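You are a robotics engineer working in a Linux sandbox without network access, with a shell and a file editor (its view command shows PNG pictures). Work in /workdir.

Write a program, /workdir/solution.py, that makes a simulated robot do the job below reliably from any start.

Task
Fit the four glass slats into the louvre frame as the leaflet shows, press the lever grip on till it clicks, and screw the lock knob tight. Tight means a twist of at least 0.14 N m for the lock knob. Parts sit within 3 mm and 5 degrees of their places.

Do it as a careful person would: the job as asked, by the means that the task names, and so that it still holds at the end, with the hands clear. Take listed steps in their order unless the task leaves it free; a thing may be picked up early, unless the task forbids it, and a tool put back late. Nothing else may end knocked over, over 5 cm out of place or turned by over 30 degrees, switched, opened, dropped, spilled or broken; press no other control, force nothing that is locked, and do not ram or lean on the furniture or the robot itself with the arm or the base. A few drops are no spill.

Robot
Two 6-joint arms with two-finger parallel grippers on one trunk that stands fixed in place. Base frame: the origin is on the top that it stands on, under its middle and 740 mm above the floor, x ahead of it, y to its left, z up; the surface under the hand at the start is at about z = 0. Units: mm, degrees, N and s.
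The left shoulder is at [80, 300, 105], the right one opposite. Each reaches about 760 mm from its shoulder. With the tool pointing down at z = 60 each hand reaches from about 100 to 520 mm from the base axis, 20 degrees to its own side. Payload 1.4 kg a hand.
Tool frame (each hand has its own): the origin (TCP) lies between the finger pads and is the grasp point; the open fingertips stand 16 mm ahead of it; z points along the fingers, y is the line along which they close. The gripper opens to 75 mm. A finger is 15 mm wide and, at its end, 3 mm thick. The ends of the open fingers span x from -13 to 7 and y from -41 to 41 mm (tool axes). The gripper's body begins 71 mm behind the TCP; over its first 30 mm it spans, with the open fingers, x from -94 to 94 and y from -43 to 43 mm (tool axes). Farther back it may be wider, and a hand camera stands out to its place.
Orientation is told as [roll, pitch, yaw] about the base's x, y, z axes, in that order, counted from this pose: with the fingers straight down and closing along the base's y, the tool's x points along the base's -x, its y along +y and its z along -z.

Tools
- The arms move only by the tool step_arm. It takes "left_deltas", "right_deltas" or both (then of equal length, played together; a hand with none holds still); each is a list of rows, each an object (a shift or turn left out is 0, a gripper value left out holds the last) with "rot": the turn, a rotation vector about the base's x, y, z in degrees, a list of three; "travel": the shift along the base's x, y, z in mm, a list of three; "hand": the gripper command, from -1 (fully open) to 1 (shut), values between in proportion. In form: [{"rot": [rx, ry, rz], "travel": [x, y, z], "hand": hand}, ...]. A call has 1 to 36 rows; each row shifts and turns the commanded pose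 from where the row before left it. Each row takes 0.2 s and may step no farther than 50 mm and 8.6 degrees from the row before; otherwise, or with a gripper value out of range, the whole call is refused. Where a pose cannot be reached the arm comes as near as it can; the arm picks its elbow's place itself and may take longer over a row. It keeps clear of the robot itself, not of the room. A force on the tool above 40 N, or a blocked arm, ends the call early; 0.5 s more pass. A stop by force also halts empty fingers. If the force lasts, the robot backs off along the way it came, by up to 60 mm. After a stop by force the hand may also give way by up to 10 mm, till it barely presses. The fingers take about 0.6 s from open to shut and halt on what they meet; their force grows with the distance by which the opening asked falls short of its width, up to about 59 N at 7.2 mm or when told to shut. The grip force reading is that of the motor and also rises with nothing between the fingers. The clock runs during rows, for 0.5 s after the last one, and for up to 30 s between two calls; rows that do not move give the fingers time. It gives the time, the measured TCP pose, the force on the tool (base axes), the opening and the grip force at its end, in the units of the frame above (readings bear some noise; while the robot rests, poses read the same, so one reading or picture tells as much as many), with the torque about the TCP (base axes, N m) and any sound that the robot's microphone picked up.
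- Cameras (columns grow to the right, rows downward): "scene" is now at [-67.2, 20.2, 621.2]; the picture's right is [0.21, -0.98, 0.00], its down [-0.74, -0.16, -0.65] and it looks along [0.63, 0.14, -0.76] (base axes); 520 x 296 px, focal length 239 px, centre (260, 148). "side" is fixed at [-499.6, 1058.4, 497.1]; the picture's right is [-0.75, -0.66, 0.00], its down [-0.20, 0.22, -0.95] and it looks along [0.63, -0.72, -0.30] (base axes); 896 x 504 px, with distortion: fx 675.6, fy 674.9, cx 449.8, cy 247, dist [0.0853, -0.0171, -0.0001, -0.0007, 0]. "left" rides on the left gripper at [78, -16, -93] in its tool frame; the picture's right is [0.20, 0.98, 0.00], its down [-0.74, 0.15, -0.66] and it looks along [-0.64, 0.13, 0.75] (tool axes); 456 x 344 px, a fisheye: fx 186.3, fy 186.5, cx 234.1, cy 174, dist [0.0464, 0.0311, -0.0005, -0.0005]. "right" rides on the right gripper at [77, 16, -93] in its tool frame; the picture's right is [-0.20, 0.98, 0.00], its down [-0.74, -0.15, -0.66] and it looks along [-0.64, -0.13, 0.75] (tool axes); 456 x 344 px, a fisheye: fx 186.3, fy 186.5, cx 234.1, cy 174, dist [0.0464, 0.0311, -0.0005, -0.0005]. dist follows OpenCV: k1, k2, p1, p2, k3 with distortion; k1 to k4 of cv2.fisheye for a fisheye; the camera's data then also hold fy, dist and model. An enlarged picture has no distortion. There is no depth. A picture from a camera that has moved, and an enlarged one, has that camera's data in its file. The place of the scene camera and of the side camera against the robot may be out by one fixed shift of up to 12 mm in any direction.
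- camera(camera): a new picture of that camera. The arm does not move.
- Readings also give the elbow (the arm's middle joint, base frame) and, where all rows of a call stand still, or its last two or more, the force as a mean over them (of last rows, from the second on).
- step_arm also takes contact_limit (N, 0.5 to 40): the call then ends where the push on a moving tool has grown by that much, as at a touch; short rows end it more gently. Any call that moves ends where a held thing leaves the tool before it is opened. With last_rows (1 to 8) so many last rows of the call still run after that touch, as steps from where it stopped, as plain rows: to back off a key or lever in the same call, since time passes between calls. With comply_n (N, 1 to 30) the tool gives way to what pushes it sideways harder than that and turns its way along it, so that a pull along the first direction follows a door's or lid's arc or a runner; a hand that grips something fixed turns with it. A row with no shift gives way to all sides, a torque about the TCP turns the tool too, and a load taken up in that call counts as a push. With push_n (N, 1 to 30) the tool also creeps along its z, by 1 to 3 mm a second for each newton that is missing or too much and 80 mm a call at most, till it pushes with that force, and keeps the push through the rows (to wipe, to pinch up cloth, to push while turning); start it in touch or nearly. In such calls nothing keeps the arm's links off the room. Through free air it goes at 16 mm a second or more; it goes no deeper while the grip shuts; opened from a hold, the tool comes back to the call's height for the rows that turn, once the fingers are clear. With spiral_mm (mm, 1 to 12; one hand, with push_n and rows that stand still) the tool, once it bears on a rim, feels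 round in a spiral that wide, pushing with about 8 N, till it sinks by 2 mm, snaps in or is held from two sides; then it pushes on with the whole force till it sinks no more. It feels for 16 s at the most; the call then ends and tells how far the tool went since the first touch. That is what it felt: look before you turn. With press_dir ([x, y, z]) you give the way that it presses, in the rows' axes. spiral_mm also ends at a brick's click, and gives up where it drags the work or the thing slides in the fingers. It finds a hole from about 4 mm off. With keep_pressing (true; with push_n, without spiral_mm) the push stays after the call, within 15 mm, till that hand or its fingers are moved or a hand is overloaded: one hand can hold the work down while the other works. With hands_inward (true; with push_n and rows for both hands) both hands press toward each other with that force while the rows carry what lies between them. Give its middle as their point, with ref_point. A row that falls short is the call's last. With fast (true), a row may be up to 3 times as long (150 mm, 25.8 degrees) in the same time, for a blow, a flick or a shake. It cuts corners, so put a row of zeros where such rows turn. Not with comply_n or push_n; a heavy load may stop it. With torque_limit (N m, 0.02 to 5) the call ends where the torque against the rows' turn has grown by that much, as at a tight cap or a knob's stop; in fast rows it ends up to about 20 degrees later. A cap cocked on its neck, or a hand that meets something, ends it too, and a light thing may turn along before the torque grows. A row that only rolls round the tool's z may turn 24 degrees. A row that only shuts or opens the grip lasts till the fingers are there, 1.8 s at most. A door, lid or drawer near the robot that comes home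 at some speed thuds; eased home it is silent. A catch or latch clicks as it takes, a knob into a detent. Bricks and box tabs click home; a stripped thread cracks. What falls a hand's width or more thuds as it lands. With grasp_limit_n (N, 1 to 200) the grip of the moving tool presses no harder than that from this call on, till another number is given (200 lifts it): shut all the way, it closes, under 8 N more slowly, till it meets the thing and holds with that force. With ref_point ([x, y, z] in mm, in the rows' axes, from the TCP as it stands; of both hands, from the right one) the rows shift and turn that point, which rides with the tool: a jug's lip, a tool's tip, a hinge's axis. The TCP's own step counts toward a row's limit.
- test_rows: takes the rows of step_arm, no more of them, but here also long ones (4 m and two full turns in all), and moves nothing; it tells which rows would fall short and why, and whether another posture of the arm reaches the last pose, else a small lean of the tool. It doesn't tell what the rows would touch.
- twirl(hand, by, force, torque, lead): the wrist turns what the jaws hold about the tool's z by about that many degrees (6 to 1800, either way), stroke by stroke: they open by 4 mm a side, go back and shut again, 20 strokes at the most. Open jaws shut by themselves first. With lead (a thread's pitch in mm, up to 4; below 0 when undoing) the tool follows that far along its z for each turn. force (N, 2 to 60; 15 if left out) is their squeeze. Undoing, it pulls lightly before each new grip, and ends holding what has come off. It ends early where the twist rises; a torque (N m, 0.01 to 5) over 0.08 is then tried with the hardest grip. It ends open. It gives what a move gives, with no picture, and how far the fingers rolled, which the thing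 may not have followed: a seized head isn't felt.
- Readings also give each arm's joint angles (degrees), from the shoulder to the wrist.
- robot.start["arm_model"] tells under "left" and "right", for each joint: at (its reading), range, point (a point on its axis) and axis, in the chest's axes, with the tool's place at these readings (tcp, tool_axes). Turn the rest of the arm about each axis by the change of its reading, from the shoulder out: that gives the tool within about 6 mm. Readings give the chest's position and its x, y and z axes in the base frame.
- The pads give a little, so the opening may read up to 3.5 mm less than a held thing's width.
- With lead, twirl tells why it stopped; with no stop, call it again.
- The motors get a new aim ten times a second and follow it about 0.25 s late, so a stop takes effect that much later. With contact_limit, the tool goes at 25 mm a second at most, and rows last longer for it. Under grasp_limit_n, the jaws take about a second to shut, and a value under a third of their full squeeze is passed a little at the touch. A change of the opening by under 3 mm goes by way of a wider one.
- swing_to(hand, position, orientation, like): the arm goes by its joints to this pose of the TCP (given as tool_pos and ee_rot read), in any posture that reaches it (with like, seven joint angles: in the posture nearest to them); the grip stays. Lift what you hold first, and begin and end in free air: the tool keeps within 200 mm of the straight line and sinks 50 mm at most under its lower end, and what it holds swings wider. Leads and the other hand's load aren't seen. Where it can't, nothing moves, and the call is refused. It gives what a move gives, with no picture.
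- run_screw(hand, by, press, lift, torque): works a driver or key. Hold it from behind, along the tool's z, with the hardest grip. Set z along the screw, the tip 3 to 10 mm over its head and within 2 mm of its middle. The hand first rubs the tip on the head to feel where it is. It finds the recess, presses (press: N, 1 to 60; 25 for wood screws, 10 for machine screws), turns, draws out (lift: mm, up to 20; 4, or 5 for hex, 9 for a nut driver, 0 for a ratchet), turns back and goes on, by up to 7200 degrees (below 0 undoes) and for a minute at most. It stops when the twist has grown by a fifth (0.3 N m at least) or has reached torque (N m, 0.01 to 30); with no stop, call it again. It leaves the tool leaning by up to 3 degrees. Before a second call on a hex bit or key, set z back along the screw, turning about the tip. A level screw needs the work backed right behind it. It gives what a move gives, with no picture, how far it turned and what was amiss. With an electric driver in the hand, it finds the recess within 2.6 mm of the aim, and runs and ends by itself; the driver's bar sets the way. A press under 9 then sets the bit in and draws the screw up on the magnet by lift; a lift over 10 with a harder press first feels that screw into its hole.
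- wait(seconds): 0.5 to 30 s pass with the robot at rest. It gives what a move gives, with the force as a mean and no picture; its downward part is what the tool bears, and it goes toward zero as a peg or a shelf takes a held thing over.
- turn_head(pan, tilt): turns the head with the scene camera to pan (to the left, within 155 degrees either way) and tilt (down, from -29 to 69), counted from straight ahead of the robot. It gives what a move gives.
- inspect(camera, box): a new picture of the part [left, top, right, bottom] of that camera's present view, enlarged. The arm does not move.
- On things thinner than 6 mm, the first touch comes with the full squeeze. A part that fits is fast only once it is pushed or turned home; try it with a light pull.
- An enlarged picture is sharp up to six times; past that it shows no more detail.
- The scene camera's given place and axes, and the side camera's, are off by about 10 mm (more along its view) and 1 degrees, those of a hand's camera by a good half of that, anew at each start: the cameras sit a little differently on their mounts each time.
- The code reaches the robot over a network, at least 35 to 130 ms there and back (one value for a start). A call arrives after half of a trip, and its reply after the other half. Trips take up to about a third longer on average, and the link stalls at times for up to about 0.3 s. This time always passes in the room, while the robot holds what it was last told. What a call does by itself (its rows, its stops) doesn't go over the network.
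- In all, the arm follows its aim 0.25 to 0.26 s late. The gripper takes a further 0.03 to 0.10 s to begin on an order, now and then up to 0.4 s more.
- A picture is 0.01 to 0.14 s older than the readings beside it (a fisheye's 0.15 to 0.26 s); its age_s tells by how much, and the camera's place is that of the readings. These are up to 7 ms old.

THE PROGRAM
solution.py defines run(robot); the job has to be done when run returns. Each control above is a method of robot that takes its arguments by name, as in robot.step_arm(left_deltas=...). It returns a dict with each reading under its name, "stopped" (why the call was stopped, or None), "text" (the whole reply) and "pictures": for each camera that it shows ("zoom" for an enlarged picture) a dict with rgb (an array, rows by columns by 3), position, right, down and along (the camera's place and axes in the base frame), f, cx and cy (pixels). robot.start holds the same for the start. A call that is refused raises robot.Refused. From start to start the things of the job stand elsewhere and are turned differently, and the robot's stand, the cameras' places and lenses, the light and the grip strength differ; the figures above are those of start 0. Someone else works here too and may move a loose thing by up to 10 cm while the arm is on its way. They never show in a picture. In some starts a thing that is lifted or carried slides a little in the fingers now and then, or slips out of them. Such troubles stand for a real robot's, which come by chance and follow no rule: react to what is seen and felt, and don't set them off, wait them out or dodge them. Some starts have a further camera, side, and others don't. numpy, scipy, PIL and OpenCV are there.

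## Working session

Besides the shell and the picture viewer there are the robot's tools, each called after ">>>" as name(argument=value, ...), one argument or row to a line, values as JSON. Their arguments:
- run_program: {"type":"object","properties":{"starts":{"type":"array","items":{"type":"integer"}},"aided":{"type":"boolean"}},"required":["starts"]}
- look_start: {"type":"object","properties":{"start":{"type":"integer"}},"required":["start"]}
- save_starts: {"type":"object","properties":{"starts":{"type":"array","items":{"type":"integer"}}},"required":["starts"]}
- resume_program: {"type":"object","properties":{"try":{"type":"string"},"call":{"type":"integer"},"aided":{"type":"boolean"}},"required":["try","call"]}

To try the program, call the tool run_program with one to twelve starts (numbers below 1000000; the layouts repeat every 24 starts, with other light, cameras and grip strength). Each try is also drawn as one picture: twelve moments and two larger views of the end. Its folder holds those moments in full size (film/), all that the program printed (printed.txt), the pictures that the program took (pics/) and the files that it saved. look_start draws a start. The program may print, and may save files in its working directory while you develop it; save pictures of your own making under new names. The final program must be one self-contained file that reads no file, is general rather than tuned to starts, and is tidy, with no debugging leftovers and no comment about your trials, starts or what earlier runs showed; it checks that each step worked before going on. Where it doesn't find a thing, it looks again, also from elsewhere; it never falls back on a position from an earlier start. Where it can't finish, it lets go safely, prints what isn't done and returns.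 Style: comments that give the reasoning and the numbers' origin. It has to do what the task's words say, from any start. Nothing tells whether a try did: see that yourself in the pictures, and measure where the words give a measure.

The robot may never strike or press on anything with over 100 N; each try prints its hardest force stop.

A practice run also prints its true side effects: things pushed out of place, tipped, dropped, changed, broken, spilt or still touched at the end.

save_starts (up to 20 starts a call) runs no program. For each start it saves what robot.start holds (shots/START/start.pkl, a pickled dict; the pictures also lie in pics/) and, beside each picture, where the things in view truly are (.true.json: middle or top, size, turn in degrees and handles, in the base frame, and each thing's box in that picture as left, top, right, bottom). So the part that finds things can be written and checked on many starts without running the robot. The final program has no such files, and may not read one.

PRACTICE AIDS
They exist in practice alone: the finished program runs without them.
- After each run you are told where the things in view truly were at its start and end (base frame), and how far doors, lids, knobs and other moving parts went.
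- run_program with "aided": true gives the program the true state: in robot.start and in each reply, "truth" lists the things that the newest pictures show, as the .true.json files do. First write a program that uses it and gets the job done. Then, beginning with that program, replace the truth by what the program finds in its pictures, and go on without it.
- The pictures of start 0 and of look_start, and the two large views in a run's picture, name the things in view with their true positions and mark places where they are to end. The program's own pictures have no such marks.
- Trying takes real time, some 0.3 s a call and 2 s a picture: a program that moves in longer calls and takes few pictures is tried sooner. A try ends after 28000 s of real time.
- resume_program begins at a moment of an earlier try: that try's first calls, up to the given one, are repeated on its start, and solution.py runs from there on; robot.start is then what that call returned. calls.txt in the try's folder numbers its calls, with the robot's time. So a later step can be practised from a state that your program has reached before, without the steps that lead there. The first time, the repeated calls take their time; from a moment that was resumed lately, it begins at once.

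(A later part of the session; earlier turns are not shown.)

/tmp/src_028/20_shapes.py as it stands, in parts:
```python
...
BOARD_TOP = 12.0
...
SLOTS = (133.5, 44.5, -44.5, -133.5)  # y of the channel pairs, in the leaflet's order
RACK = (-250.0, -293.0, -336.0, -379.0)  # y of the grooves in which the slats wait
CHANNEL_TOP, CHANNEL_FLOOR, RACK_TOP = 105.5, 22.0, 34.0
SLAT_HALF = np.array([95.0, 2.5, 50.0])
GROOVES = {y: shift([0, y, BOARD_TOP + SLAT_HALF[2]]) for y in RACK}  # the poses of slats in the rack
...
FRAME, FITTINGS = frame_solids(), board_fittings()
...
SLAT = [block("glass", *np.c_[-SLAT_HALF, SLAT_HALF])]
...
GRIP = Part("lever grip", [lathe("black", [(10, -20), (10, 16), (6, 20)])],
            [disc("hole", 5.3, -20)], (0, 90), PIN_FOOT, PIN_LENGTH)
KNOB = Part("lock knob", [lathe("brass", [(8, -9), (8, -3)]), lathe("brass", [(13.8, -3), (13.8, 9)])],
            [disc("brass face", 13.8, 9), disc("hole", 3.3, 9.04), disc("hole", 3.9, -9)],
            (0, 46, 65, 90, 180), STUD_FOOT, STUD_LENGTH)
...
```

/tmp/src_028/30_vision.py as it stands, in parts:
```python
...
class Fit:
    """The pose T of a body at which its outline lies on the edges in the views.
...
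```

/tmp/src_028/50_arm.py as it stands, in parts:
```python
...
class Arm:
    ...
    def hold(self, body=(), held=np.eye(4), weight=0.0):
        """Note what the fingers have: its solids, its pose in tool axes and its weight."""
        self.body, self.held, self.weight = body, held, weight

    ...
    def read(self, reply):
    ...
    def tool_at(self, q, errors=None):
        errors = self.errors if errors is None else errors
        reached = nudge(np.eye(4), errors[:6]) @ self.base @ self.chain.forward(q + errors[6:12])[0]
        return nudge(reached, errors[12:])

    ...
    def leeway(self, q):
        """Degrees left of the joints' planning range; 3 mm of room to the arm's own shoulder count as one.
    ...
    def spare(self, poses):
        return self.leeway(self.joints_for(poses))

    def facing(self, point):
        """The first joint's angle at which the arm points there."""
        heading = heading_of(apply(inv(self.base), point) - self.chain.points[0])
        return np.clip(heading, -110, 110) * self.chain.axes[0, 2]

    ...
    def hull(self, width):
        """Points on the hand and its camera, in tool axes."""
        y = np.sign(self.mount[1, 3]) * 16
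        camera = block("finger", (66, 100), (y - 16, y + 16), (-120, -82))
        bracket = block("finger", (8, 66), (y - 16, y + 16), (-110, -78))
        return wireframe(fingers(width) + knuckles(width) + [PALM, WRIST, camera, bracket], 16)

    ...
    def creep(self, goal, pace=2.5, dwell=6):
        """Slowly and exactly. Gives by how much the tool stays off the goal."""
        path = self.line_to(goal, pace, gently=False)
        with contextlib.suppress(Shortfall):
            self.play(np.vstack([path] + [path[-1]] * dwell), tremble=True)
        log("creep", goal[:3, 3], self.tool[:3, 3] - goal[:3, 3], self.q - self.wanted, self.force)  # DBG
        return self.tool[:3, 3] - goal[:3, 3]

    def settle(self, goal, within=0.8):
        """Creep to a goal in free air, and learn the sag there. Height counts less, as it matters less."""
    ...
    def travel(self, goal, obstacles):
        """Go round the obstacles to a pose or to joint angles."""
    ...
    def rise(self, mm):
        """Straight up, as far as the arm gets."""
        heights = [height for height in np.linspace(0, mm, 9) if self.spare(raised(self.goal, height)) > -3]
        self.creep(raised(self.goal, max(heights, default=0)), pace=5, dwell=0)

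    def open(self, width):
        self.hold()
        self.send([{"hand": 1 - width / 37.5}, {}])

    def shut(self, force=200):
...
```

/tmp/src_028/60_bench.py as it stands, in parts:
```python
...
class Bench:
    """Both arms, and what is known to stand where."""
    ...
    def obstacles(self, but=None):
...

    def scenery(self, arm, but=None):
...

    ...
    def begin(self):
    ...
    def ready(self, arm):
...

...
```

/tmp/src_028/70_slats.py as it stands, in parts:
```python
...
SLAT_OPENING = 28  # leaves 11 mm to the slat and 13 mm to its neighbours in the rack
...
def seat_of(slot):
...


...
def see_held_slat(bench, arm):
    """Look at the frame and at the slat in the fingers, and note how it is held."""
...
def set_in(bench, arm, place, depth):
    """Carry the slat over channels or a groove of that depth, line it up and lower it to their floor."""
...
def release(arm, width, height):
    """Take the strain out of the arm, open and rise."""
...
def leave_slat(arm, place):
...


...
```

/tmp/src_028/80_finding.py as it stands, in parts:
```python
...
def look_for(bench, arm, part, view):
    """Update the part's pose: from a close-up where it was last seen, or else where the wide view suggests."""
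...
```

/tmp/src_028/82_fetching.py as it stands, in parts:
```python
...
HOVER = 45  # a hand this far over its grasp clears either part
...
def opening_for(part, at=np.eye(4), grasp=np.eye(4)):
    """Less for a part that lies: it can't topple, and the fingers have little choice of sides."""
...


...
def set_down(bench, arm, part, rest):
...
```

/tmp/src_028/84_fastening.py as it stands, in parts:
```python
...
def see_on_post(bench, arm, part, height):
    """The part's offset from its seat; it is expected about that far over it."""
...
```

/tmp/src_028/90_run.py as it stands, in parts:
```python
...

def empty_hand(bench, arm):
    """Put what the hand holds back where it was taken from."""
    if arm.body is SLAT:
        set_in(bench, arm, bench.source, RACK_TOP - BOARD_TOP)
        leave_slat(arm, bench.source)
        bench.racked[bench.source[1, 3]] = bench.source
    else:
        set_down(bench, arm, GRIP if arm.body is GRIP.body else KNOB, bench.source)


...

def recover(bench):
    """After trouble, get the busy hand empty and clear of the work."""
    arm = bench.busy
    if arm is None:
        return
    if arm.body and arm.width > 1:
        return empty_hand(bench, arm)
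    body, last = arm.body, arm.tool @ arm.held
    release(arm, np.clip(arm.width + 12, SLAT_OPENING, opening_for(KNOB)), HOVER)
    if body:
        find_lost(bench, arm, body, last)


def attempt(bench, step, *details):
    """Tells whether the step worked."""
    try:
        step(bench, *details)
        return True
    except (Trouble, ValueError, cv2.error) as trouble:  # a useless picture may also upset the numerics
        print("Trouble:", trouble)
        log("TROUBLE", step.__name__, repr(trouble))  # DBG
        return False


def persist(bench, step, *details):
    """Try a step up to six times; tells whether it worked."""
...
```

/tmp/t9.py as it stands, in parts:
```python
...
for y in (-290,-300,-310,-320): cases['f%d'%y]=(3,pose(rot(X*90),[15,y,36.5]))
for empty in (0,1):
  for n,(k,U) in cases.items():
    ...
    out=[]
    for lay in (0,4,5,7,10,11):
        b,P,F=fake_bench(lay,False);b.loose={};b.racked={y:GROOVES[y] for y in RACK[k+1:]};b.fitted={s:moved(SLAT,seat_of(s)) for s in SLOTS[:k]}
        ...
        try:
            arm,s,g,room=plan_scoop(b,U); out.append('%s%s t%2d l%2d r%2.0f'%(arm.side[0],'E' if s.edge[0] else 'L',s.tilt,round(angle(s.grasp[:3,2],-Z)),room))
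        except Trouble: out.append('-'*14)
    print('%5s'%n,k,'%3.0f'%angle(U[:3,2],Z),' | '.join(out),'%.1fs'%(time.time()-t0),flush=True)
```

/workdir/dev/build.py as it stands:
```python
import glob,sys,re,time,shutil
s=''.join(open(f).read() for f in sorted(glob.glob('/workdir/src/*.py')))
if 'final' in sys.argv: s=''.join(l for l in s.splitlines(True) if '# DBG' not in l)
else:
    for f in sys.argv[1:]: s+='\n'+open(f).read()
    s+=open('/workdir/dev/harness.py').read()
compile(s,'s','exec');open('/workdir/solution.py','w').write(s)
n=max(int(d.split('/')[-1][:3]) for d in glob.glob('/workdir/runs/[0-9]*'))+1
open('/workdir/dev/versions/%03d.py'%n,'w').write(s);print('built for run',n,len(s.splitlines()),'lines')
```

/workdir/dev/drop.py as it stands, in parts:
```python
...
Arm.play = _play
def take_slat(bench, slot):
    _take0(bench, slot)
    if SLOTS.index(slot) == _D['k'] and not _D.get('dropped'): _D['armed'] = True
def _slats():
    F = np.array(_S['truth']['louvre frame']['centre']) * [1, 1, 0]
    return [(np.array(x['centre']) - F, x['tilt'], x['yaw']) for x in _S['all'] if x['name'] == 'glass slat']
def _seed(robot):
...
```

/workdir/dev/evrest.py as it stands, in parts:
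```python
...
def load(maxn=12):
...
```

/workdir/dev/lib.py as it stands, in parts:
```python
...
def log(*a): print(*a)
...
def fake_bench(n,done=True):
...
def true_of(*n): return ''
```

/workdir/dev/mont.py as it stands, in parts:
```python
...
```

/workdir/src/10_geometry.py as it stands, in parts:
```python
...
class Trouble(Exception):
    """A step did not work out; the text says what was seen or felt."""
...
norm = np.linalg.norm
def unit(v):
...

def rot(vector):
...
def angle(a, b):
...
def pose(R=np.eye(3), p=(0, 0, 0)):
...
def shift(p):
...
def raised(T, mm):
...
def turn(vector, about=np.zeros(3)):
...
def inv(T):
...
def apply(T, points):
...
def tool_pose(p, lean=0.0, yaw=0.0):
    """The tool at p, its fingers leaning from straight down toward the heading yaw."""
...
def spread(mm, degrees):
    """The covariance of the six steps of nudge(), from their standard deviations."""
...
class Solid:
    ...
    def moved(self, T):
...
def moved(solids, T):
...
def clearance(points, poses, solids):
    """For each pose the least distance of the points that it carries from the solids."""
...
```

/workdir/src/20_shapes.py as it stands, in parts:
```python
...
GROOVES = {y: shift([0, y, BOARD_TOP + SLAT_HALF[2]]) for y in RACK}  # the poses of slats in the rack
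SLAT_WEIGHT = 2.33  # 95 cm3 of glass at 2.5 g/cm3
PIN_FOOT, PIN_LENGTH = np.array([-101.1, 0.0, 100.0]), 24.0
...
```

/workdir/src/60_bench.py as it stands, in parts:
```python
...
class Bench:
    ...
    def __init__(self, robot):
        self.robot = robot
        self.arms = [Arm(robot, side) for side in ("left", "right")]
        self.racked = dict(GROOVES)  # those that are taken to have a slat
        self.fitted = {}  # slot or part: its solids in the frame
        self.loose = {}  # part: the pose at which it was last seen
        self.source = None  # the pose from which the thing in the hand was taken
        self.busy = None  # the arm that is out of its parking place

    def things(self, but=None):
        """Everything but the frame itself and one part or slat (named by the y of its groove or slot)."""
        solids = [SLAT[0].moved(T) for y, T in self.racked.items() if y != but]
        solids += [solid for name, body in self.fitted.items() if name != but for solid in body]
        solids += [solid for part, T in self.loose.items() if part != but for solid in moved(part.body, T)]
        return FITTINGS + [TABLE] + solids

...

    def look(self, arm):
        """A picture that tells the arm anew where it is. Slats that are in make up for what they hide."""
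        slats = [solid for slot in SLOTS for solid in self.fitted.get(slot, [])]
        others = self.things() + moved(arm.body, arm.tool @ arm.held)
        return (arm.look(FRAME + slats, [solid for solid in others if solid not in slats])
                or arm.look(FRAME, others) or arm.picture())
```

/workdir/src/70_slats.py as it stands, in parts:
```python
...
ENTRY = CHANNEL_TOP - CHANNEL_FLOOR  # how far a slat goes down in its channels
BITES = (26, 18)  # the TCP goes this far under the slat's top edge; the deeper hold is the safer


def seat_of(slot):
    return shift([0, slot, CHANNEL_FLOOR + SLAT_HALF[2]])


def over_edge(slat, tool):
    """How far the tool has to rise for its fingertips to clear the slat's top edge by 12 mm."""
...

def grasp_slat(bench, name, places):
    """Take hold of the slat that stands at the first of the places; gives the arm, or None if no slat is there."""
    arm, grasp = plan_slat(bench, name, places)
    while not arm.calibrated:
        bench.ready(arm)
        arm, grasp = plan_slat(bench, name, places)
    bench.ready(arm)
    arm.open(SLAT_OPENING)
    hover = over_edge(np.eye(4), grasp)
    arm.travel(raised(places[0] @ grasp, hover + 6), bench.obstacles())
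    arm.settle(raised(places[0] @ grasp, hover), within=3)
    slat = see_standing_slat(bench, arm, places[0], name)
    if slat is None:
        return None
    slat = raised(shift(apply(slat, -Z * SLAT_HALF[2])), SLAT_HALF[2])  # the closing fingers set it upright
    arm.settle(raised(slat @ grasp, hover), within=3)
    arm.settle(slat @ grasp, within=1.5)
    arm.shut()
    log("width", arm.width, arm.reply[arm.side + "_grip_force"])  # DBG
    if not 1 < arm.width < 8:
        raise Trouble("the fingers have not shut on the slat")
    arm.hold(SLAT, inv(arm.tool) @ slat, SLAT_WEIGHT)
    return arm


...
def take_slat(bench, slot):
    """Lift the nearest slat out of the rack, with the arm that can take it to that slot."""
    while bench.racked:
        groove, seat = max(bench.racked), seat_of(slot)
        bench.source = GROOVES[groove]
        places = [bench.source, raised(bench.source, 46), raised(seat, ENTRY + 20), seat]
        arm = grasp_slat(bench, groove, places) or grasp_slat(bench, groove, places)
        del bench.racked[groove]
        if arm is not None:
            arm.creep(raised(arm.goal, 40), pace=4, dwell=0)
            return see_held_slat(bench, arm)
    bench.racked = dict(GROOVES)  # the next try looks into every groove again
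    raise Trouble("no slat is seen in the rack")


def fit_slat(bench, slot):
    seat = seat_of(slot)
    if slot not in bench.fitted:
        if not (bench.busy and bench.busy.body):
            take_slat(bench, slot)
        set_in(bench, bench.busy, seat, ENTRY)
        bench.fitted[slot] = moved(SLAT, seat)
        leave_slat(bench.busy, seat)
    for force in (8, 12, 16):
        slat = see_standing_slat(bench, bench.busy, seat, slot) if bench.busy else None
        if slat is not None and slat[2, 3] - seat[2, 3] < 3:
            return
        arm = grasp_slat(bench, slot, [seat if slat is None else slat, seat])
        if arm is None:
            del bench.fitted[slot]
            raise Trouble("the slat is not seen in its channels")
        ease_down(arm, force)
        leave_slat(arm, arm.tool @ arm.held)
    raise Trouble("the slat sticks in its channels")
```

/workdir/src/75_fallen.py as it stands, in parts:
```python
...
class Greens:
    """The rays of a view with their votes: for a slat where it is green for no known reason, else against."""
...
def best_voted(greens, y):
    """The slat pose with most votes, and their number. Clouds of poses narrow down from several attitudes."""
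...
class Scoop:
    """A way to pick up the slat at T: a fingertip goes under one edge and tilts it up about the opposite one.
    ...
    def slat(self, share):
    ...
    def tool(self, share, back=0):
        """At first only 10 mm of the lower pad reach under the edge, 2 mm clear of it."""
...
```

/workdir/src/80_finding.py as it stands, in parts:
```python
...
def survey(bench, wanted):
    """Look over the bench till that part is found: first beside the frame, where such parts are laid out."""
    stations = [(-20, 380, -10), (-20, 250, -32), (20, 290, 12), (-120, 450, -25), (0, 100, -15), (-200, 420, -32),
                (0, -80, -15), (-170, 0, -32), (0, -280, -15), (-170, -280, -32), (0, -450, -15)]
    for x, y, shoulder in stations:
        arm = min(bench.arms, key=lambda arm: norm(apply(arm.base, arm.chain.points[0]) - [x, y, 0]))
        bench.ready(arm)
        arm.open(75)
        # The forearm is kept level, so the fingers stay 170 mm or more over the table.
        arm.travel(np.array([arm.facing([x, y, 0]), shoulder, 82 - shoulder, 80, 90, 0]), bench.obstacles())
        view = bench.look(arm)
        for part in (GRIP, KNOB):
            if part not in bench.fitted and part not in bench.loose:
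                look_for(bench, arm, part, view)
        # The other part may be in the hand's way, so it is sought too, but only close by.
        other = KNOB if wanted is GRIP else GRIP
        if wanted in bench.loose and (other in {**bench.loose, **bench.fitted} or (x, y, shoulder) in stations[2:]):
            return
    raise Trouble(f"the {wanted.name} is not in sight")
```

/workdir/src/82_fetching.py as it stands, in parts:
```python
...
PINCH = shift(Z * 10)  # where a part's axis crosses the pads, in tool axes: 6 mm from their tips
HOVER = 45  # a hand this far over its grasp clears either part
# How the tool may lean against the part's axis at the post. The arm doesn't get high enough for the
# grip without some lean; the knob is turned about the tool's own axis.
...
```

```bash
cd /workdir; cat > /tmp/t10.py <<'E'
exec(open('/workdir/dev/lib.py').read())
cases=pickle.load(open('/workdir/dev/fallen_cases.pkl','rb'))
cases={n:cases[n] for n in('169','179','178')}
for y in (-290,-320): cases['f%d'%y]=(3,pose(rot(X*90),[15,y,36.5]))
for n,(k,U) in cases.items():
    k=3 if U[1,3]<-190 else 2
    print(n,U[:3,:3].T.round(2).tolist())
    for lay in (0,7,11):
        b,P,F=fake_bench(lay,False);b.loose={};b.racked={y:GROOVES[y] for y in RACK[k+1:]};b.fitted={s:moved(SLAT,seat_of(s)) for s in SLOTS[:k]}
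        for arm in b.arms:
            out=[]
            for lean in (30,45,60,75,90,110):
                S=[Scoop(U@turn(180*f),-X*SLAT_HALF,tool_pose([-83,0,z],lean),t) for f in(0*X,X,Y,Z) for z in range(-12,33,4) for t in (30,40,50,60) if (U@turn(180*f))[2,0]<0.1]
                Pp=np.array([[s.tool(0,HOVER),s.tool(0),s.tool(1)] for s in S]);sp=arm.spare(Pp).reshape(-1,3)
                G=np.array([s.grasp for s in S]);rk=np.max([arm.spare(GROOVES[y]@G[:48]) for y in RACK[:k+1]])
                ok=sp.min(1)>0;cl=clearance(arm.hull(28),Pp[:,1],b.obstacles())
                out.append('l%d:%3d/%3d/%3d%s'%(lean,(sp[:,1]>0).sum(),ok.sum(),(ok&(cl>1)).sum(),'R' if rk>0 else ' '))
            print('  ',lay,arm.side[0],' '.join(out),flush=True)
print(b.arms[0].chain.low,b.arms[0].chain.high)
E
time python3 /tmp/t10.py
```

```text
169 [[0.81, 0.11, 0.57], [-0.57, -0.07, 0.82], [0.13, -0.99, 0.0]]
   0 l l30:  2/  0/  0R l45: 19/  0/  0R l60: 12/  0/  0R l75:  0/  0/  0R l90:  0/  0/  0  l110: 12/  6/  6 
   0 r l30:  0/  0/  0R l45:  0/  0/  0R l60:  0/  0/  0R l75:  0/  0/  0R l90:  0/  0/  0  l110:  0/  0/  0 
   7 l l30:  0/  0/  0R l45: 11/  0/  0R l60:  4/  0/  0R l75:  0/  0/  0R l90:  2/  0/  0  l110: 24/ 12/ 12 
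   7 r l30:  0/  0/  0R l45:  0/  0/  0R l60:  0/  0/  0R l75:  0/  0/  0R l90:  0/  0/  0  l110:  0/  0/  0 
   11 l l30:  0/  0/  0R l45:  0/  0/  0R l60:  0/  0/  0R l75:  0/  0/  0R l90:  0/  0/  0  l110: 13/  3/  3 
   11 r l30: 44/ 15/ 15R l45: 37/  9/  9R l60: 24/  3/  3R l75: 18/  0/  0R l90:  0/  0/  0  l110: 12/  8/  8 
179 [[0.81, 0.05, 0.58], [-0.58, -0.03, 0.81], [0.06, -1.0, 0.0]]
   0 l l30: 22/  1/  0R l45: 33/  0/  0R l60: 17/  0/  0R l75:  8/  0/  0R l90:  0/  0/  0  l110: 12/  0/  0 
   0 r l30:  0/  0/  0R l45:  0/  0/  0R l60:  0/  0/  0R l75:  0/  0/  0R l90:  0/  0/  0  l110:  0/  0/  0 
   7 l l30: 16/  0/  0R l45: 30/  0/  0R l60: 18/  0/  0R l75:  0/  0/  0R l90:  1/  0/  0  l110: 24/ 12/ 12 
   7 r l30:  0/  0/  0R l45:  0/  0/  0R l60:  0/  0/  0R l75:  0/  0/  0R l90:  0/  0/  0  l110:  2/  0/  0 
   11 l l30:  0/  0/  0R l45:  0/  0/  0R l60:  0/  0/  0R l75:  0/  0/  0R l90:  0/  0/  0  l110: 11/  0/  0 
   11 r l30: 26/  4/  4R l45: 40/  4/  4R l60: 29/  0/  0R l75:  8/  0/  0R l90:  0/  0/  0  l110: 12/ 12/ 12 
178 [[1.0, 0.0, 0.0], [-0.0, -0.02, 1.0], [0.0, -1.0, -0.02]]
   0 l l30: 10/  0/  0R l45:  0/  0/  0R l60:  0/  0/  0R l75: 40/  2/  0R l90: 48/ 35/  2  l110: 48/ 48/  1 
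   0 r l30: 21/  7/  0R l45: 10/  0/  0R l60: 48/  3/  0R l75: 48/ 41/  0R l90: 48/ 48/  0  l110: 48/ 48/  7 
   7 l l30:  0/  0/  0R l45:  0/  0/  0R l60:  0/  0/  0R l75: 23/  0/  0R l90: 48/ 36/  2  l110: 48/ 48/  1 
   7 r l30: 26/  9/  0R l45: 17/  0/  0R l60: 48/  0/  0R l75: 48/ 39/  0R l90: 48/ 48/  0  l110: 48/ 48/  7 
   11 l l30:  0/  0/  0R l45:  0/  0/  0R l60:  0/  0/  0R l75:  0/  0/  0R l90: 23/  3/  0  l110: 48/ 36/  1 
   11 r l30: 12/  3/  0R l45: 39/  0/  0R l60: 48/ 34/  0R l75: 45/ 39/  0R l90: 37/ 20/  0  l110: 16/ 14/  1 
f-290 [[1.0, 0.0, 0.0], [0.0, 0.0, 1.0], [0.0, -1.0, 0.0]]
   0 l l30:  0/  0/  0R l45:  0/  0/  0R l60:  0/  0/  0R l75:  9/  0/  0R l90: 48/ 26/  2  l110: 48/ 46/  0 
   0 r l30: 14/  1/  0R l45:  0/  0/  0R l60: 56/ 27/  0R l75: 48/ 47/  0R l90: 48/ 48/  4  l110: 41/ 41/  3 
   7 l l30:  0/  0/  0R l45:  0/  0/  0R l60:  0/  0/  0R l75:  0/  0/  0R l90: 48/ 29/  2  l110: 48/ 48/  0 
   7 r l30: 23/  6/  0R l45: 12/  0/  0R l60: 48/  0/  0R l75: 48/ 46/  0R l90: 48/ 48/  4  l110: 41/ 41/  3 
   11 l l30:  0/  0/  0R l45:  0/  0/  0R l60:  0/  0/  0R l75:  0/  0/  0R l90:  0/  0/  0  l110: 48/ 27/  0 
   11 r l30: 29/ 29/  0R l45: 53/  6/  0R l60: 44/ 34/  0R l75: 28/ 24/  0R l90: 26/ 13/  1  l110: 12/ 12/  2 
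f-320 [[1.0, 0.0, 0.0], [0.0, 0.0, 1.0], [0.0, -1.0, 0.0]]
   0 l l30:  0/  0/  0R l45:  0/  0/  0R l60:  0/  0/  0R l75:  0/  0/  0R l90: 45/ 17/  3  l110: 48/ 39/  0 
   0 r l30: 14/  7/  0R l45: 17/  2/  0R l60: 60/ 44/  0R l75: 54/ 51/  3R l90: 48/ 48/  4  l110: 30/ 30/  3 
   7 l l30:  0/  0/  0R l45:  0/  0/  0R l60:  0/  0/  0R l75:  0/  0/  0R l90: 47/ 19/  3  l110: 48/ 45/  0 
   7 r l30: 15/  0/  0R l45: 16/  0/  0R l60: 48/ 10/  0R l75: 48/ 48/  3R l90: 48/ 43/  3  l110: 28/ 28/  3 
   11 l l30:  0/  0/  0R l45:  0/  0/  0R l60:  0/  0/  0R l75:  0/  0/  0R l90:  0/  0/  0  l110: 43/ 17/  0 
   11 r l30: 49/ 36/  0R l45: 69/ 14/  0R l60: 34/ 25/  0R l75: 16/ 15/  1R l90: 26/ 12/  1  l110: 12/ 12/  2 
[-148.    -88.     13.77  -88.      2.   -118.  ] [173. 118. 175.  88. 178. 118.]
real	0m27.379s
user	0m25.625s
sys	0m1.704s
```

```bash
cd /workdir; cat > /tmp/t11.py <<'E'
exec(open('/workdir/dev/lib.py').read())
b,P,F=fake_bench(0,False);a=b.arms[0];sh=apply(a.base,a.chain.points[0])
for s in (-32,-15,0,12,25,35,45):
  for tot,bend in ((82,80),(72,85)):
    T=a.tool_at(np.array([0,s,tot-s,bend,90,0.]));C=T@a.mount
    print(s,tot,(T[:3,3]-sh*[1,1,0]).round(),(C[:3,3]-sh*[1,1,0]).round(),round(angle(T[:3,2],-Z)),a.leeway(np.array([0,s,tot-s,bend,90,0.])))
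E
python3 /tmp/t11.py; cat dev/ed.py
```

```text
-32 82 [147.  -0. 180.] [ 44. -16. 245.] 18 3.0
-32 72 [148.  -0. 223.] [ 40. -16. 278.] 23 -2.0
-15 82 [218.  -0. 211.] [115. -16. 276.] 18 3.0
-15 72 [220.  -0. 254.] [111. -16. 310.] 23 -2.0
0 82 [287.  -0. 220.] [184. -16. 285.] 18 3.0
0 72 [288.  -0. 263.] [180. -16. 319.] 23 -2.0
12 82 [342.  -0. 215.] [238. -16. 279.] 18 3.0
12 72 [343.  -0. 258.] [234. -16. 313.] 23 -2.0
25 82 [398.  -0. 196.] [295. -16. 260.] 18 3.0
25 72 [399.  -0. 239.] [291. -16. 294.] 23 -2.0
35 82 [438.  -0. 173.] [335. -16. 237.] 18 3.0
35 72 [439.  -0. 216.] [331. -16. 271.] 23 -2.0
45 82 [473.  -0. 143.] [370. -16. 208.] 18 3.0
45 72 [475.  -0. 186.] [366. -16. 241.] 23 -2.7592796232606815
def sub(f,*pairs):
    f='/workdir/src/'+f if not f.startswith('/') else f
    import glob
    f=glob.glob(f+'*')[0]
    s=open(f).read()
    for a,b in pairs:
        assert s.count(a)==1,(f,a,s.count(a))
        s=s.replace(a,b)
    open(f,'w').write(s)
```

```bash
cd /workdir; cp -r src /tmp/src_030_plus; python3 - <<'E'
import sys; sys.path.insert(0,'dev'); from ed import sub
s=open('dev/75_fallen.py').read()
s+='''def find_fallen(bench):
    """The pose of a slat that is in none of the known places, or None. Each part of the board gets three looks."""
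    for y in (-250, -60, -400, 130):
        views, greens = [], []
        for aside in (100, 0, -100):
            arm = bench.overlook(0, y + aside)
            views.append(bench.look(arm))
            greens.append(Greens(views[-1], bench.scenery(arm)))
        T, votes = best_voted(greens, y)
        fit = Fit(views, SLAT, T, spread(3, 2), FRAME + bench.things(), 3)
        log("fallen", y, votes, T[:3, 3], fit.T[:3, 3], fit.T[:3, 1], fit.support, fit.count, true_of("glass slat", fit.T[:3, 3]))  # DBG
        if votes > 60 and fit.support > 0.7:  # a slat in full view gets some hundred votes
            return fit.T


class Scoop:
    """A way to pick up the slat at T: a finger goes under one edge and tilts it up about the opposite one.

    It ends with the slat between the open fingers at the grasp. edge is that edge's middle in the slat's axes.
    """

    def __init__(self, T, edge, grasp, tilt):
        self.T, self.edge, self.grasp, self.tilt = T, edge, grasp, tilt
        self.out, self.up = unit(edge), Y * np.copysign(1, T[2, 1])
        self.end = T @ turn(np.cross(self.out, self.up) * tilt, -edge)

    def tool(self, share, back=0):
        """Its pose at that share of the tilt. At first only 10 mm of the lower pad are under the edge."""
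        offset = (1 - share) * ((SLAT_OPENING / 2 - 4) * self.up + 18 * self.out) + back * self.out
        so_far = np.radians(self.tilt * share)
        edge = 2 * norm(self.edge) * (np.cos(so_far) * self.out + np.sin(so_far) * self.up) - self.edge
        return shift(apply(self.T, edge) - apply(self.end, self.edge)) @ self.end @ shift(offset) @ self.grasp


def scoops_for(fallen):
    """By a long edge or by an end, but always in a grasp with which the slat can be stood in a groove."""
    grasps = [(Z, tool_pose([x, 0, SLAT_HALF[2] - 12], lean)) for x in (-55, -30) for lean in range(5, 56, 10)]
    grasps += [(-X, tool_pose([12 - SLAT_HALF[0], 0, z], lean)) for z in (15, 30) for lean in range(30, 71, 10)]
    for flip, (out, grasp), tilt in itertools.product((0 * X, X, Y, Z), grasps, range(0, 61, 10)):
        T = fallen @ turn(180 * flip)
        if T[2, :3] @ out > -0.1 and abs(T[2, :3] @ np.cross(out, Y)) < 0.4:  # that edge is uppermost and about level
            scoop = Scoop(T, out * SLAT_HALF, grasp, tilt)
            if scoop.end[2, :3] @ scoop.up >= 0:  # past the upright it would fall over
                yield scoop


def plan_scoop(bench, fallen):
    """The arm, the scoop and the free groove that suit best; None if no finger gets under the slat."""
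    plans, obstacles = [], bench.obstacles("fallen")
    grooves = np.array([GROOVES[y] @ turn(Z * yaw) for y in RACK if y not in bench.racked for yaw in (0, 180)])
    hulls = {arm: arm.hull(SLAT_OPENING) for arm in bench.arms}
    for arm, scoop in itertools.product(bench.arms, scoops_for(fallen)):
        path = np.array([scoop.tool(0, HOVER), scoop.tool(0), scoop.tool(0.5), scoop.tool(1)])
        room = clearance(hulls[arm], path, obstacles).min()
        spare = arm.spare(path).min() if room > 1 else 0
        if spare > 0:
            racking = np.minimum(arm.spare(grooves @ scoop.grasp), arm.spare(raised(grooves, 42) @ scoop.grasp))
            # The further a slat is tilted, and the further off its middle it is held, the likelier it slips.
            risk = scoop.tilt / 10 + abs(scoop.grasp[0, 3]) / 15 + abs(angle(scoop.grasp[:3, 2], -Z) - 25) / 12
            if racking.max() > 0:
                comfort = min(room, 6) + min(spare, racking.max(), 9) / 3 - risk
                plans.append((comfort, arm, scoop, grooves[racking.argmax()]))
    return max(plans, key=lambda plan: plan[0])[1:] if plans else None


def scoop_up(bench, arm, scoop, groove):
    """Pick up the fallen slat and stand it in the groove."""
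    log("scoop", arm.side, scoop.edge, scoop.tilt, scoop.grasp[:3, 3], angle(scoop.grasp[:3, 2], -Z), groove[:2, 3])  # DBG
    bench.ready(arm)
    arm.open(SLAT_OPENING)
    arm.travel(scoop.tool(0, HOVER), bench.obstacles())
    for back in (HOVER, 18):
        arm.settle(scoop.tool(0, back), within=2)
        bench.look(arm)
    arm.settle(scoop.tool(0, 16), within=1)
    for share in np.linspace(0, 1, 6):
        arm.creep(scoop.tool(share), dwell=2)
    bench.fallen, bench.source = [], groove
    pinch_slat(arm, scoop.end)
    arm.rise(30)
    see_held_slat(bench, arm)
    put_back_slat(bench, arm)


def drag_to_end(bench, fallen):
    """Draw a slat that lies flat on the empty rack along by the fingertips, till 25 mm of it overhang the last bar."""
    arm, way = bench.arms[1], Y * (RACK[-1] - 9 - 25 + SLAT_HALF[2] - fallen[1, 3])
    press = tool_pose(fallen[:3, 3] + Z * SLAT_HALF[1], 10) @ shift(-Z * 16)
    bench.ready(arm)
    arm.open(50)  # pressed at two points, it does not spin
    arm.travel(raised(press, HOVER), bench.obstacles())
    arm.settle(raised(press, 25), within=2)
    bench.look(arm)
    arm.creep(press)
    arm.creep(raised(press, -3))
    arm.creep(shift(way) @ raised(press, -3), pace=2)
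    arm.rise(HOVER)


def rack_fallen(bench):
    """Get a slat that has fallen back into the rack. If there's no getting at it, the others go first to make room."""
    for _ in range(4):
        bench.fallen = []
        T = find_fallen(bench)
        if T is None:
            return
        name = min(RACK + SLOTS, key=lambda y: abs(y - T[1, 3]))
        if norm(T[:2, 3] - [0, name]) < 6 and abs(T[1, 1]) > 0.99:  # it has dropped into a place made for it
            return bench.note_slat(name)
        bench.fallen = moved(SLAT, T)
        plan = plan_scoop(bench, T)
        if plan is not None:
            return scoop_up(bench, *plan)
        if bench.racked or abs(T[2, 1]) < 0.98 or abs(T[2, 3] - RACK_TOP) > 10:
            return
        drag_to_end(bench, T)


'''
open('src/75_fallen.py','w').write(s)
sub('60',('''        self.source = None  #''','''        self.fallen = []  # the solids of a slat that has fallen
        self.source = None  #'''),
('''        """Everything but the frame itself and one part or slat (named by the y of its groove or slot)."""
        solids = [SLAT[0].moved(T) for y, T in self.racked.items() if y != but]
''','''        """Everything but the frame itself and one part or slat ("fallen", or the y of its groove or slot)."""
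        solids = [SLAT[0].moved(T) for y, T in self.racked.items() if y != but]
        solids += self.fallen if but != "fallen" else []
'''),
('''    def things(self''','''    def note_slat(self, y):
        if y in SLOTS:
            self.fitted[y] = moved(SLAT, SEATS[y])
        else:
            self.racked[y] = GROOVES[y]

    def things(self'''),
('''    def look(self, arm):''','''    def overlook(self, x, y, shoulder=None):
        """Bring the nearer hand, wide open, to where its camera looks down on that place; gives its arm."""
        reaches = [norm(apply(arm.base, arm.chain.points[0])[:2] - [x, y]) for arm in self.arms]
        arm = self.arms[np.argmin(reaches)]
        if shoulder is None:  # upright, the camera sees best 230 mm out; each degree adds 4.4 mm
            shoulder = np.clip((min(reaches) - 230) / 4.4, -30, 30)
        self.ready(arm)
        arm.open(75)
        # The forearm is kept level, so the fingers stay 160 mm or more over the table.
        arm.travel(np.array([arm.facing([x, y, 0]), shoulder, 82 - shoulder, 80, 90, 0]), self.obstacles())
        return arm

    def look(self, arm):'''))
sub('20',('''SLAT_WEIGHT =''','''SEATS = {y: shift([0, y, CHANNEL_FLOOR + SLAT_HALF[2]]) for y in SLOTS}  # and in the frame
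SLAT_WEIGHT ='''))
sub('80',('''        arm = min(bench.arms, key=lambda arm: norm(apply(arm.base, arm.chain.points[0]) - [x, y, 0]))
        bench.ready(arm)
        arm.open(75)
        # The forearm is kept level, so the fingers stay 170 mm or more over the table.
        arm.travel(np.array([arm.facing([x, y, 0]), shoulder, 82 - shoulder, 80, 90, 0]), bench.obstacles())
''','''        arm = bench.overlook(x, y, shoulder)
'''))
sub('82',('''HOVER = 45  # a hand this far over its grasp clears either part
''',''))
sub('70',('''def seat_of(slot):
    return shift([0, slot, CHANNEL_FLOOR + SLAT_HALF[2]])


''',''),
('''the deeper hold is the safer
''','''the deeper hold is the safer
HOVER = 45  # a hand this far over its grasp is clear of the thing
'''),
('''    arm.shut()
    log("width", arm.width, arm.reply[arm.side + "_grip_force"])  # DBG
    if not 1 < arm.width < 8:
        raise Trouble("the fingers have not shut on the slat")
    arm.hold(SLAT, inv(arm.tool) @ slat, SLAT_WEIGHT)
    return arm
''','''    pinch_slat(arm, slat)
    return arm
'''),
('''def grasp_slat(''','''def pinch_slat(arm, slat):
    arm.shut()
    log("width", arm.width, arm.reply[arm.side + "_grip_force"])  # DBG
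    if not 1 < arm.width < 8:
        raise Trouble("the fingers have not shut on the slat")
    arm.hold(SLAT, inv(arm.tool) @ slat, SLAT_WEIGHT)


def grasp_slat('''),
('''def take_slat(bench, slot):
    """Lift the nearest slat out of the rack, with the arm that can take it to that slot."""
    while bench.racked:
        groove, seat = max(bench.racked), seat_of(slot)
''','''def put_back_slat(bench, arm):
    set_in(bench, arm, bench.source, RACK_TOP - BOARD_TOP)
    leave_slat(arm, bench.source)
    bench.note_slat(bench.source[1, 3])


def take_slat(bench, slot):
    """Lift the nearest slat out of the rack, with the arm that can take it to that slot."""
    while bench.racked:
        groove, seat = max(bench.racked), SEATS[slot]
'''),
('''    bench.racked = dict(GROOVES)  # the next try looks into every groove again
    raise Trouble("no slat is seen in the rack")
''','''    raise Trouble("no slat is in the rack, or lies where it can be picked up")
'''),
('''    seat = seat_of(slot)
    if slot not in bench.fitted:
        if not (bench.busy and bench.busy.body):
''','''    seat, holding = SEATS[slot], bench.busy and bench.busy.body
    if not holding and len(bench.racked) + len(bench.fitted) < len(SLOTS):
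        rack_fallen(bench)
    if slot not in bench.fitted:
        if not holding:
'''),
('''        bench.fitted[slot] = moved(SLAT, seat)
''','''        bench.note_slat(slot)
'''))
s=open('src/90_run.py').read()
a=s.index('def empty_hand'); b=s.index('def attempt')
s=s[:a]+'''def recover(bench):
    """After trouble, get the busy hand empty and clear of the work."""
    arm = bench.busy
    if arm is None:
        return
    part = next((part for part in (GRIP, KNOB) if arm.body is part.body), None)
    if arm.body and arm.width > 1:
        return set_down(bench, arm, part, bench.source) if part else put_back_slat(bench, arm)
    last = arm.tool @ arm.held
    release(arm, np.clip(arm.width + 12, SLAT_OPENING, opening_for(KNOB)), HOVER)
    # A part that has left the fingers may have dropped onto its post.
    if part and norm(last[:2, 3] - part.seat[:2, 3]) < 15:
        see_on_post(bench, arm, part, 5)
    elif part:
        look_for(bench, arm, part, bench.look(arm))


'''+s[b:]
open('src/90_run.py','w').write(s)
E
sed -i 's/seat_of(s)/SEATS[s]/' dev/lib.py /tmp/t9.py; grep -n seat_of src/* dev/*.py
cat > dev/exp13.py <<'E'
def run(robot):
    _seed(robot)
    bench = Bench(robot); bench.begin()
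    for slot in SLOTS:
        if not persist(bench, fit_slat, slot): print('FAILED'); break
        if _D.get('dropped') and len(bench.racked) + len(bench.fitted) == 4: print('recovered'); break
    persist(bench, stand_back)
E
python3 - <<'E'
s=open('/tmp/t9.py').read()
s=s.replace('''try:
            arm,s,g,room=plan_scoop(b,U);''','''try:
            arm,s,g=plan_scoop(b,U);room=0;''').replace('except Trouble','except TypeError').replace('(0,4,5,7,10,11)','(0,5,10)').replace('for empty in (0,1)','for empty in (0,)')
open('/tmp/t9.py','w').write(s)
E
time python3 /tmp/t9.py
```

```text
dev/final_030.py:1022:def seat_of(slot):
dev/final_030.py:1180:        groove, seat = max(bench.racked), seat_of(slot)
dev/final_030.py:1193:    seat = seat_of(slot)
dev/final_030.py:1701:        place = GROOVES.get(name, seat_of(name))
  168 2  23 rL t20 l25 r 0 | rL t20 l25 r 0 | lL t20 l25 r 0 0.8s
  169 0  90 -------------- | rE t50 l30 r 0 | lE t50 l40 r 0 2.1s
  172 0  31 rL t30 l25 r 0 | rL t30 l25 r 0 | lL t30 l25 r 0 1.4s
  173 3 130 lL t10 l25 r 0 | rL t10 l35 r 0 | lL t10 l25 r 0 2.0s
  174 0  14 lL t10 l55 r 0 | lL t10 l55 r 0 | lL t10 l55 r 0 0.5s
  175 0  51 lL t20 l35 r 0 | rL t20 l45 r 0 | lL t20 l25 r 0 2.2s
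  177 1  51 rL t40 l25 r 0 | rL t30 l25 r 0 | lL t30 l25 r 0 1.3s
  178 1  91 -------------- | -------------- | -------------- 1.2s
  179 2  90 lE t40 l40 r 0 | rE t40 l30 r 0 | lE t50 l40 r 0 1.8s
  181 3 121 rL t20 l25 r 0 | rL t20 l25 r 0 | lL t20 l25 r 0 3.2s
  182 3  91 rL t30 l25 r 0 | rL t30 l25 r 0 | rL t20 l25 r 0 4.9s
  190 1  47 lL t20 l25 r 0 | rL t20 l35 r 0 | lL t20 l25 r 0 1.7s
f-290 3  90 -------------- | -------------- | -------------- 1.4s
f-300 3  90 rL t60 l25 r 0 | rL t60 l25 r 0 | rL t60 l25 r 0 3.4s
f-310 3  90 rL t60 l15 r 0 | rL t60 l15 r 0 | rL t60 l15 r 0 1.9s
f-320 3  90 lL t60 l25 r 0 | rL t60 l15 r 0 | lL t60 l15 r 0 2.0s
real	1m30.519s
user	1m30.361s
sys	0m0.128s
```

```bash
cd /workdir; python3 dev/build.py dev/drop.py dev/exp13.py
```

```text
built for run 31 2044 lines
```

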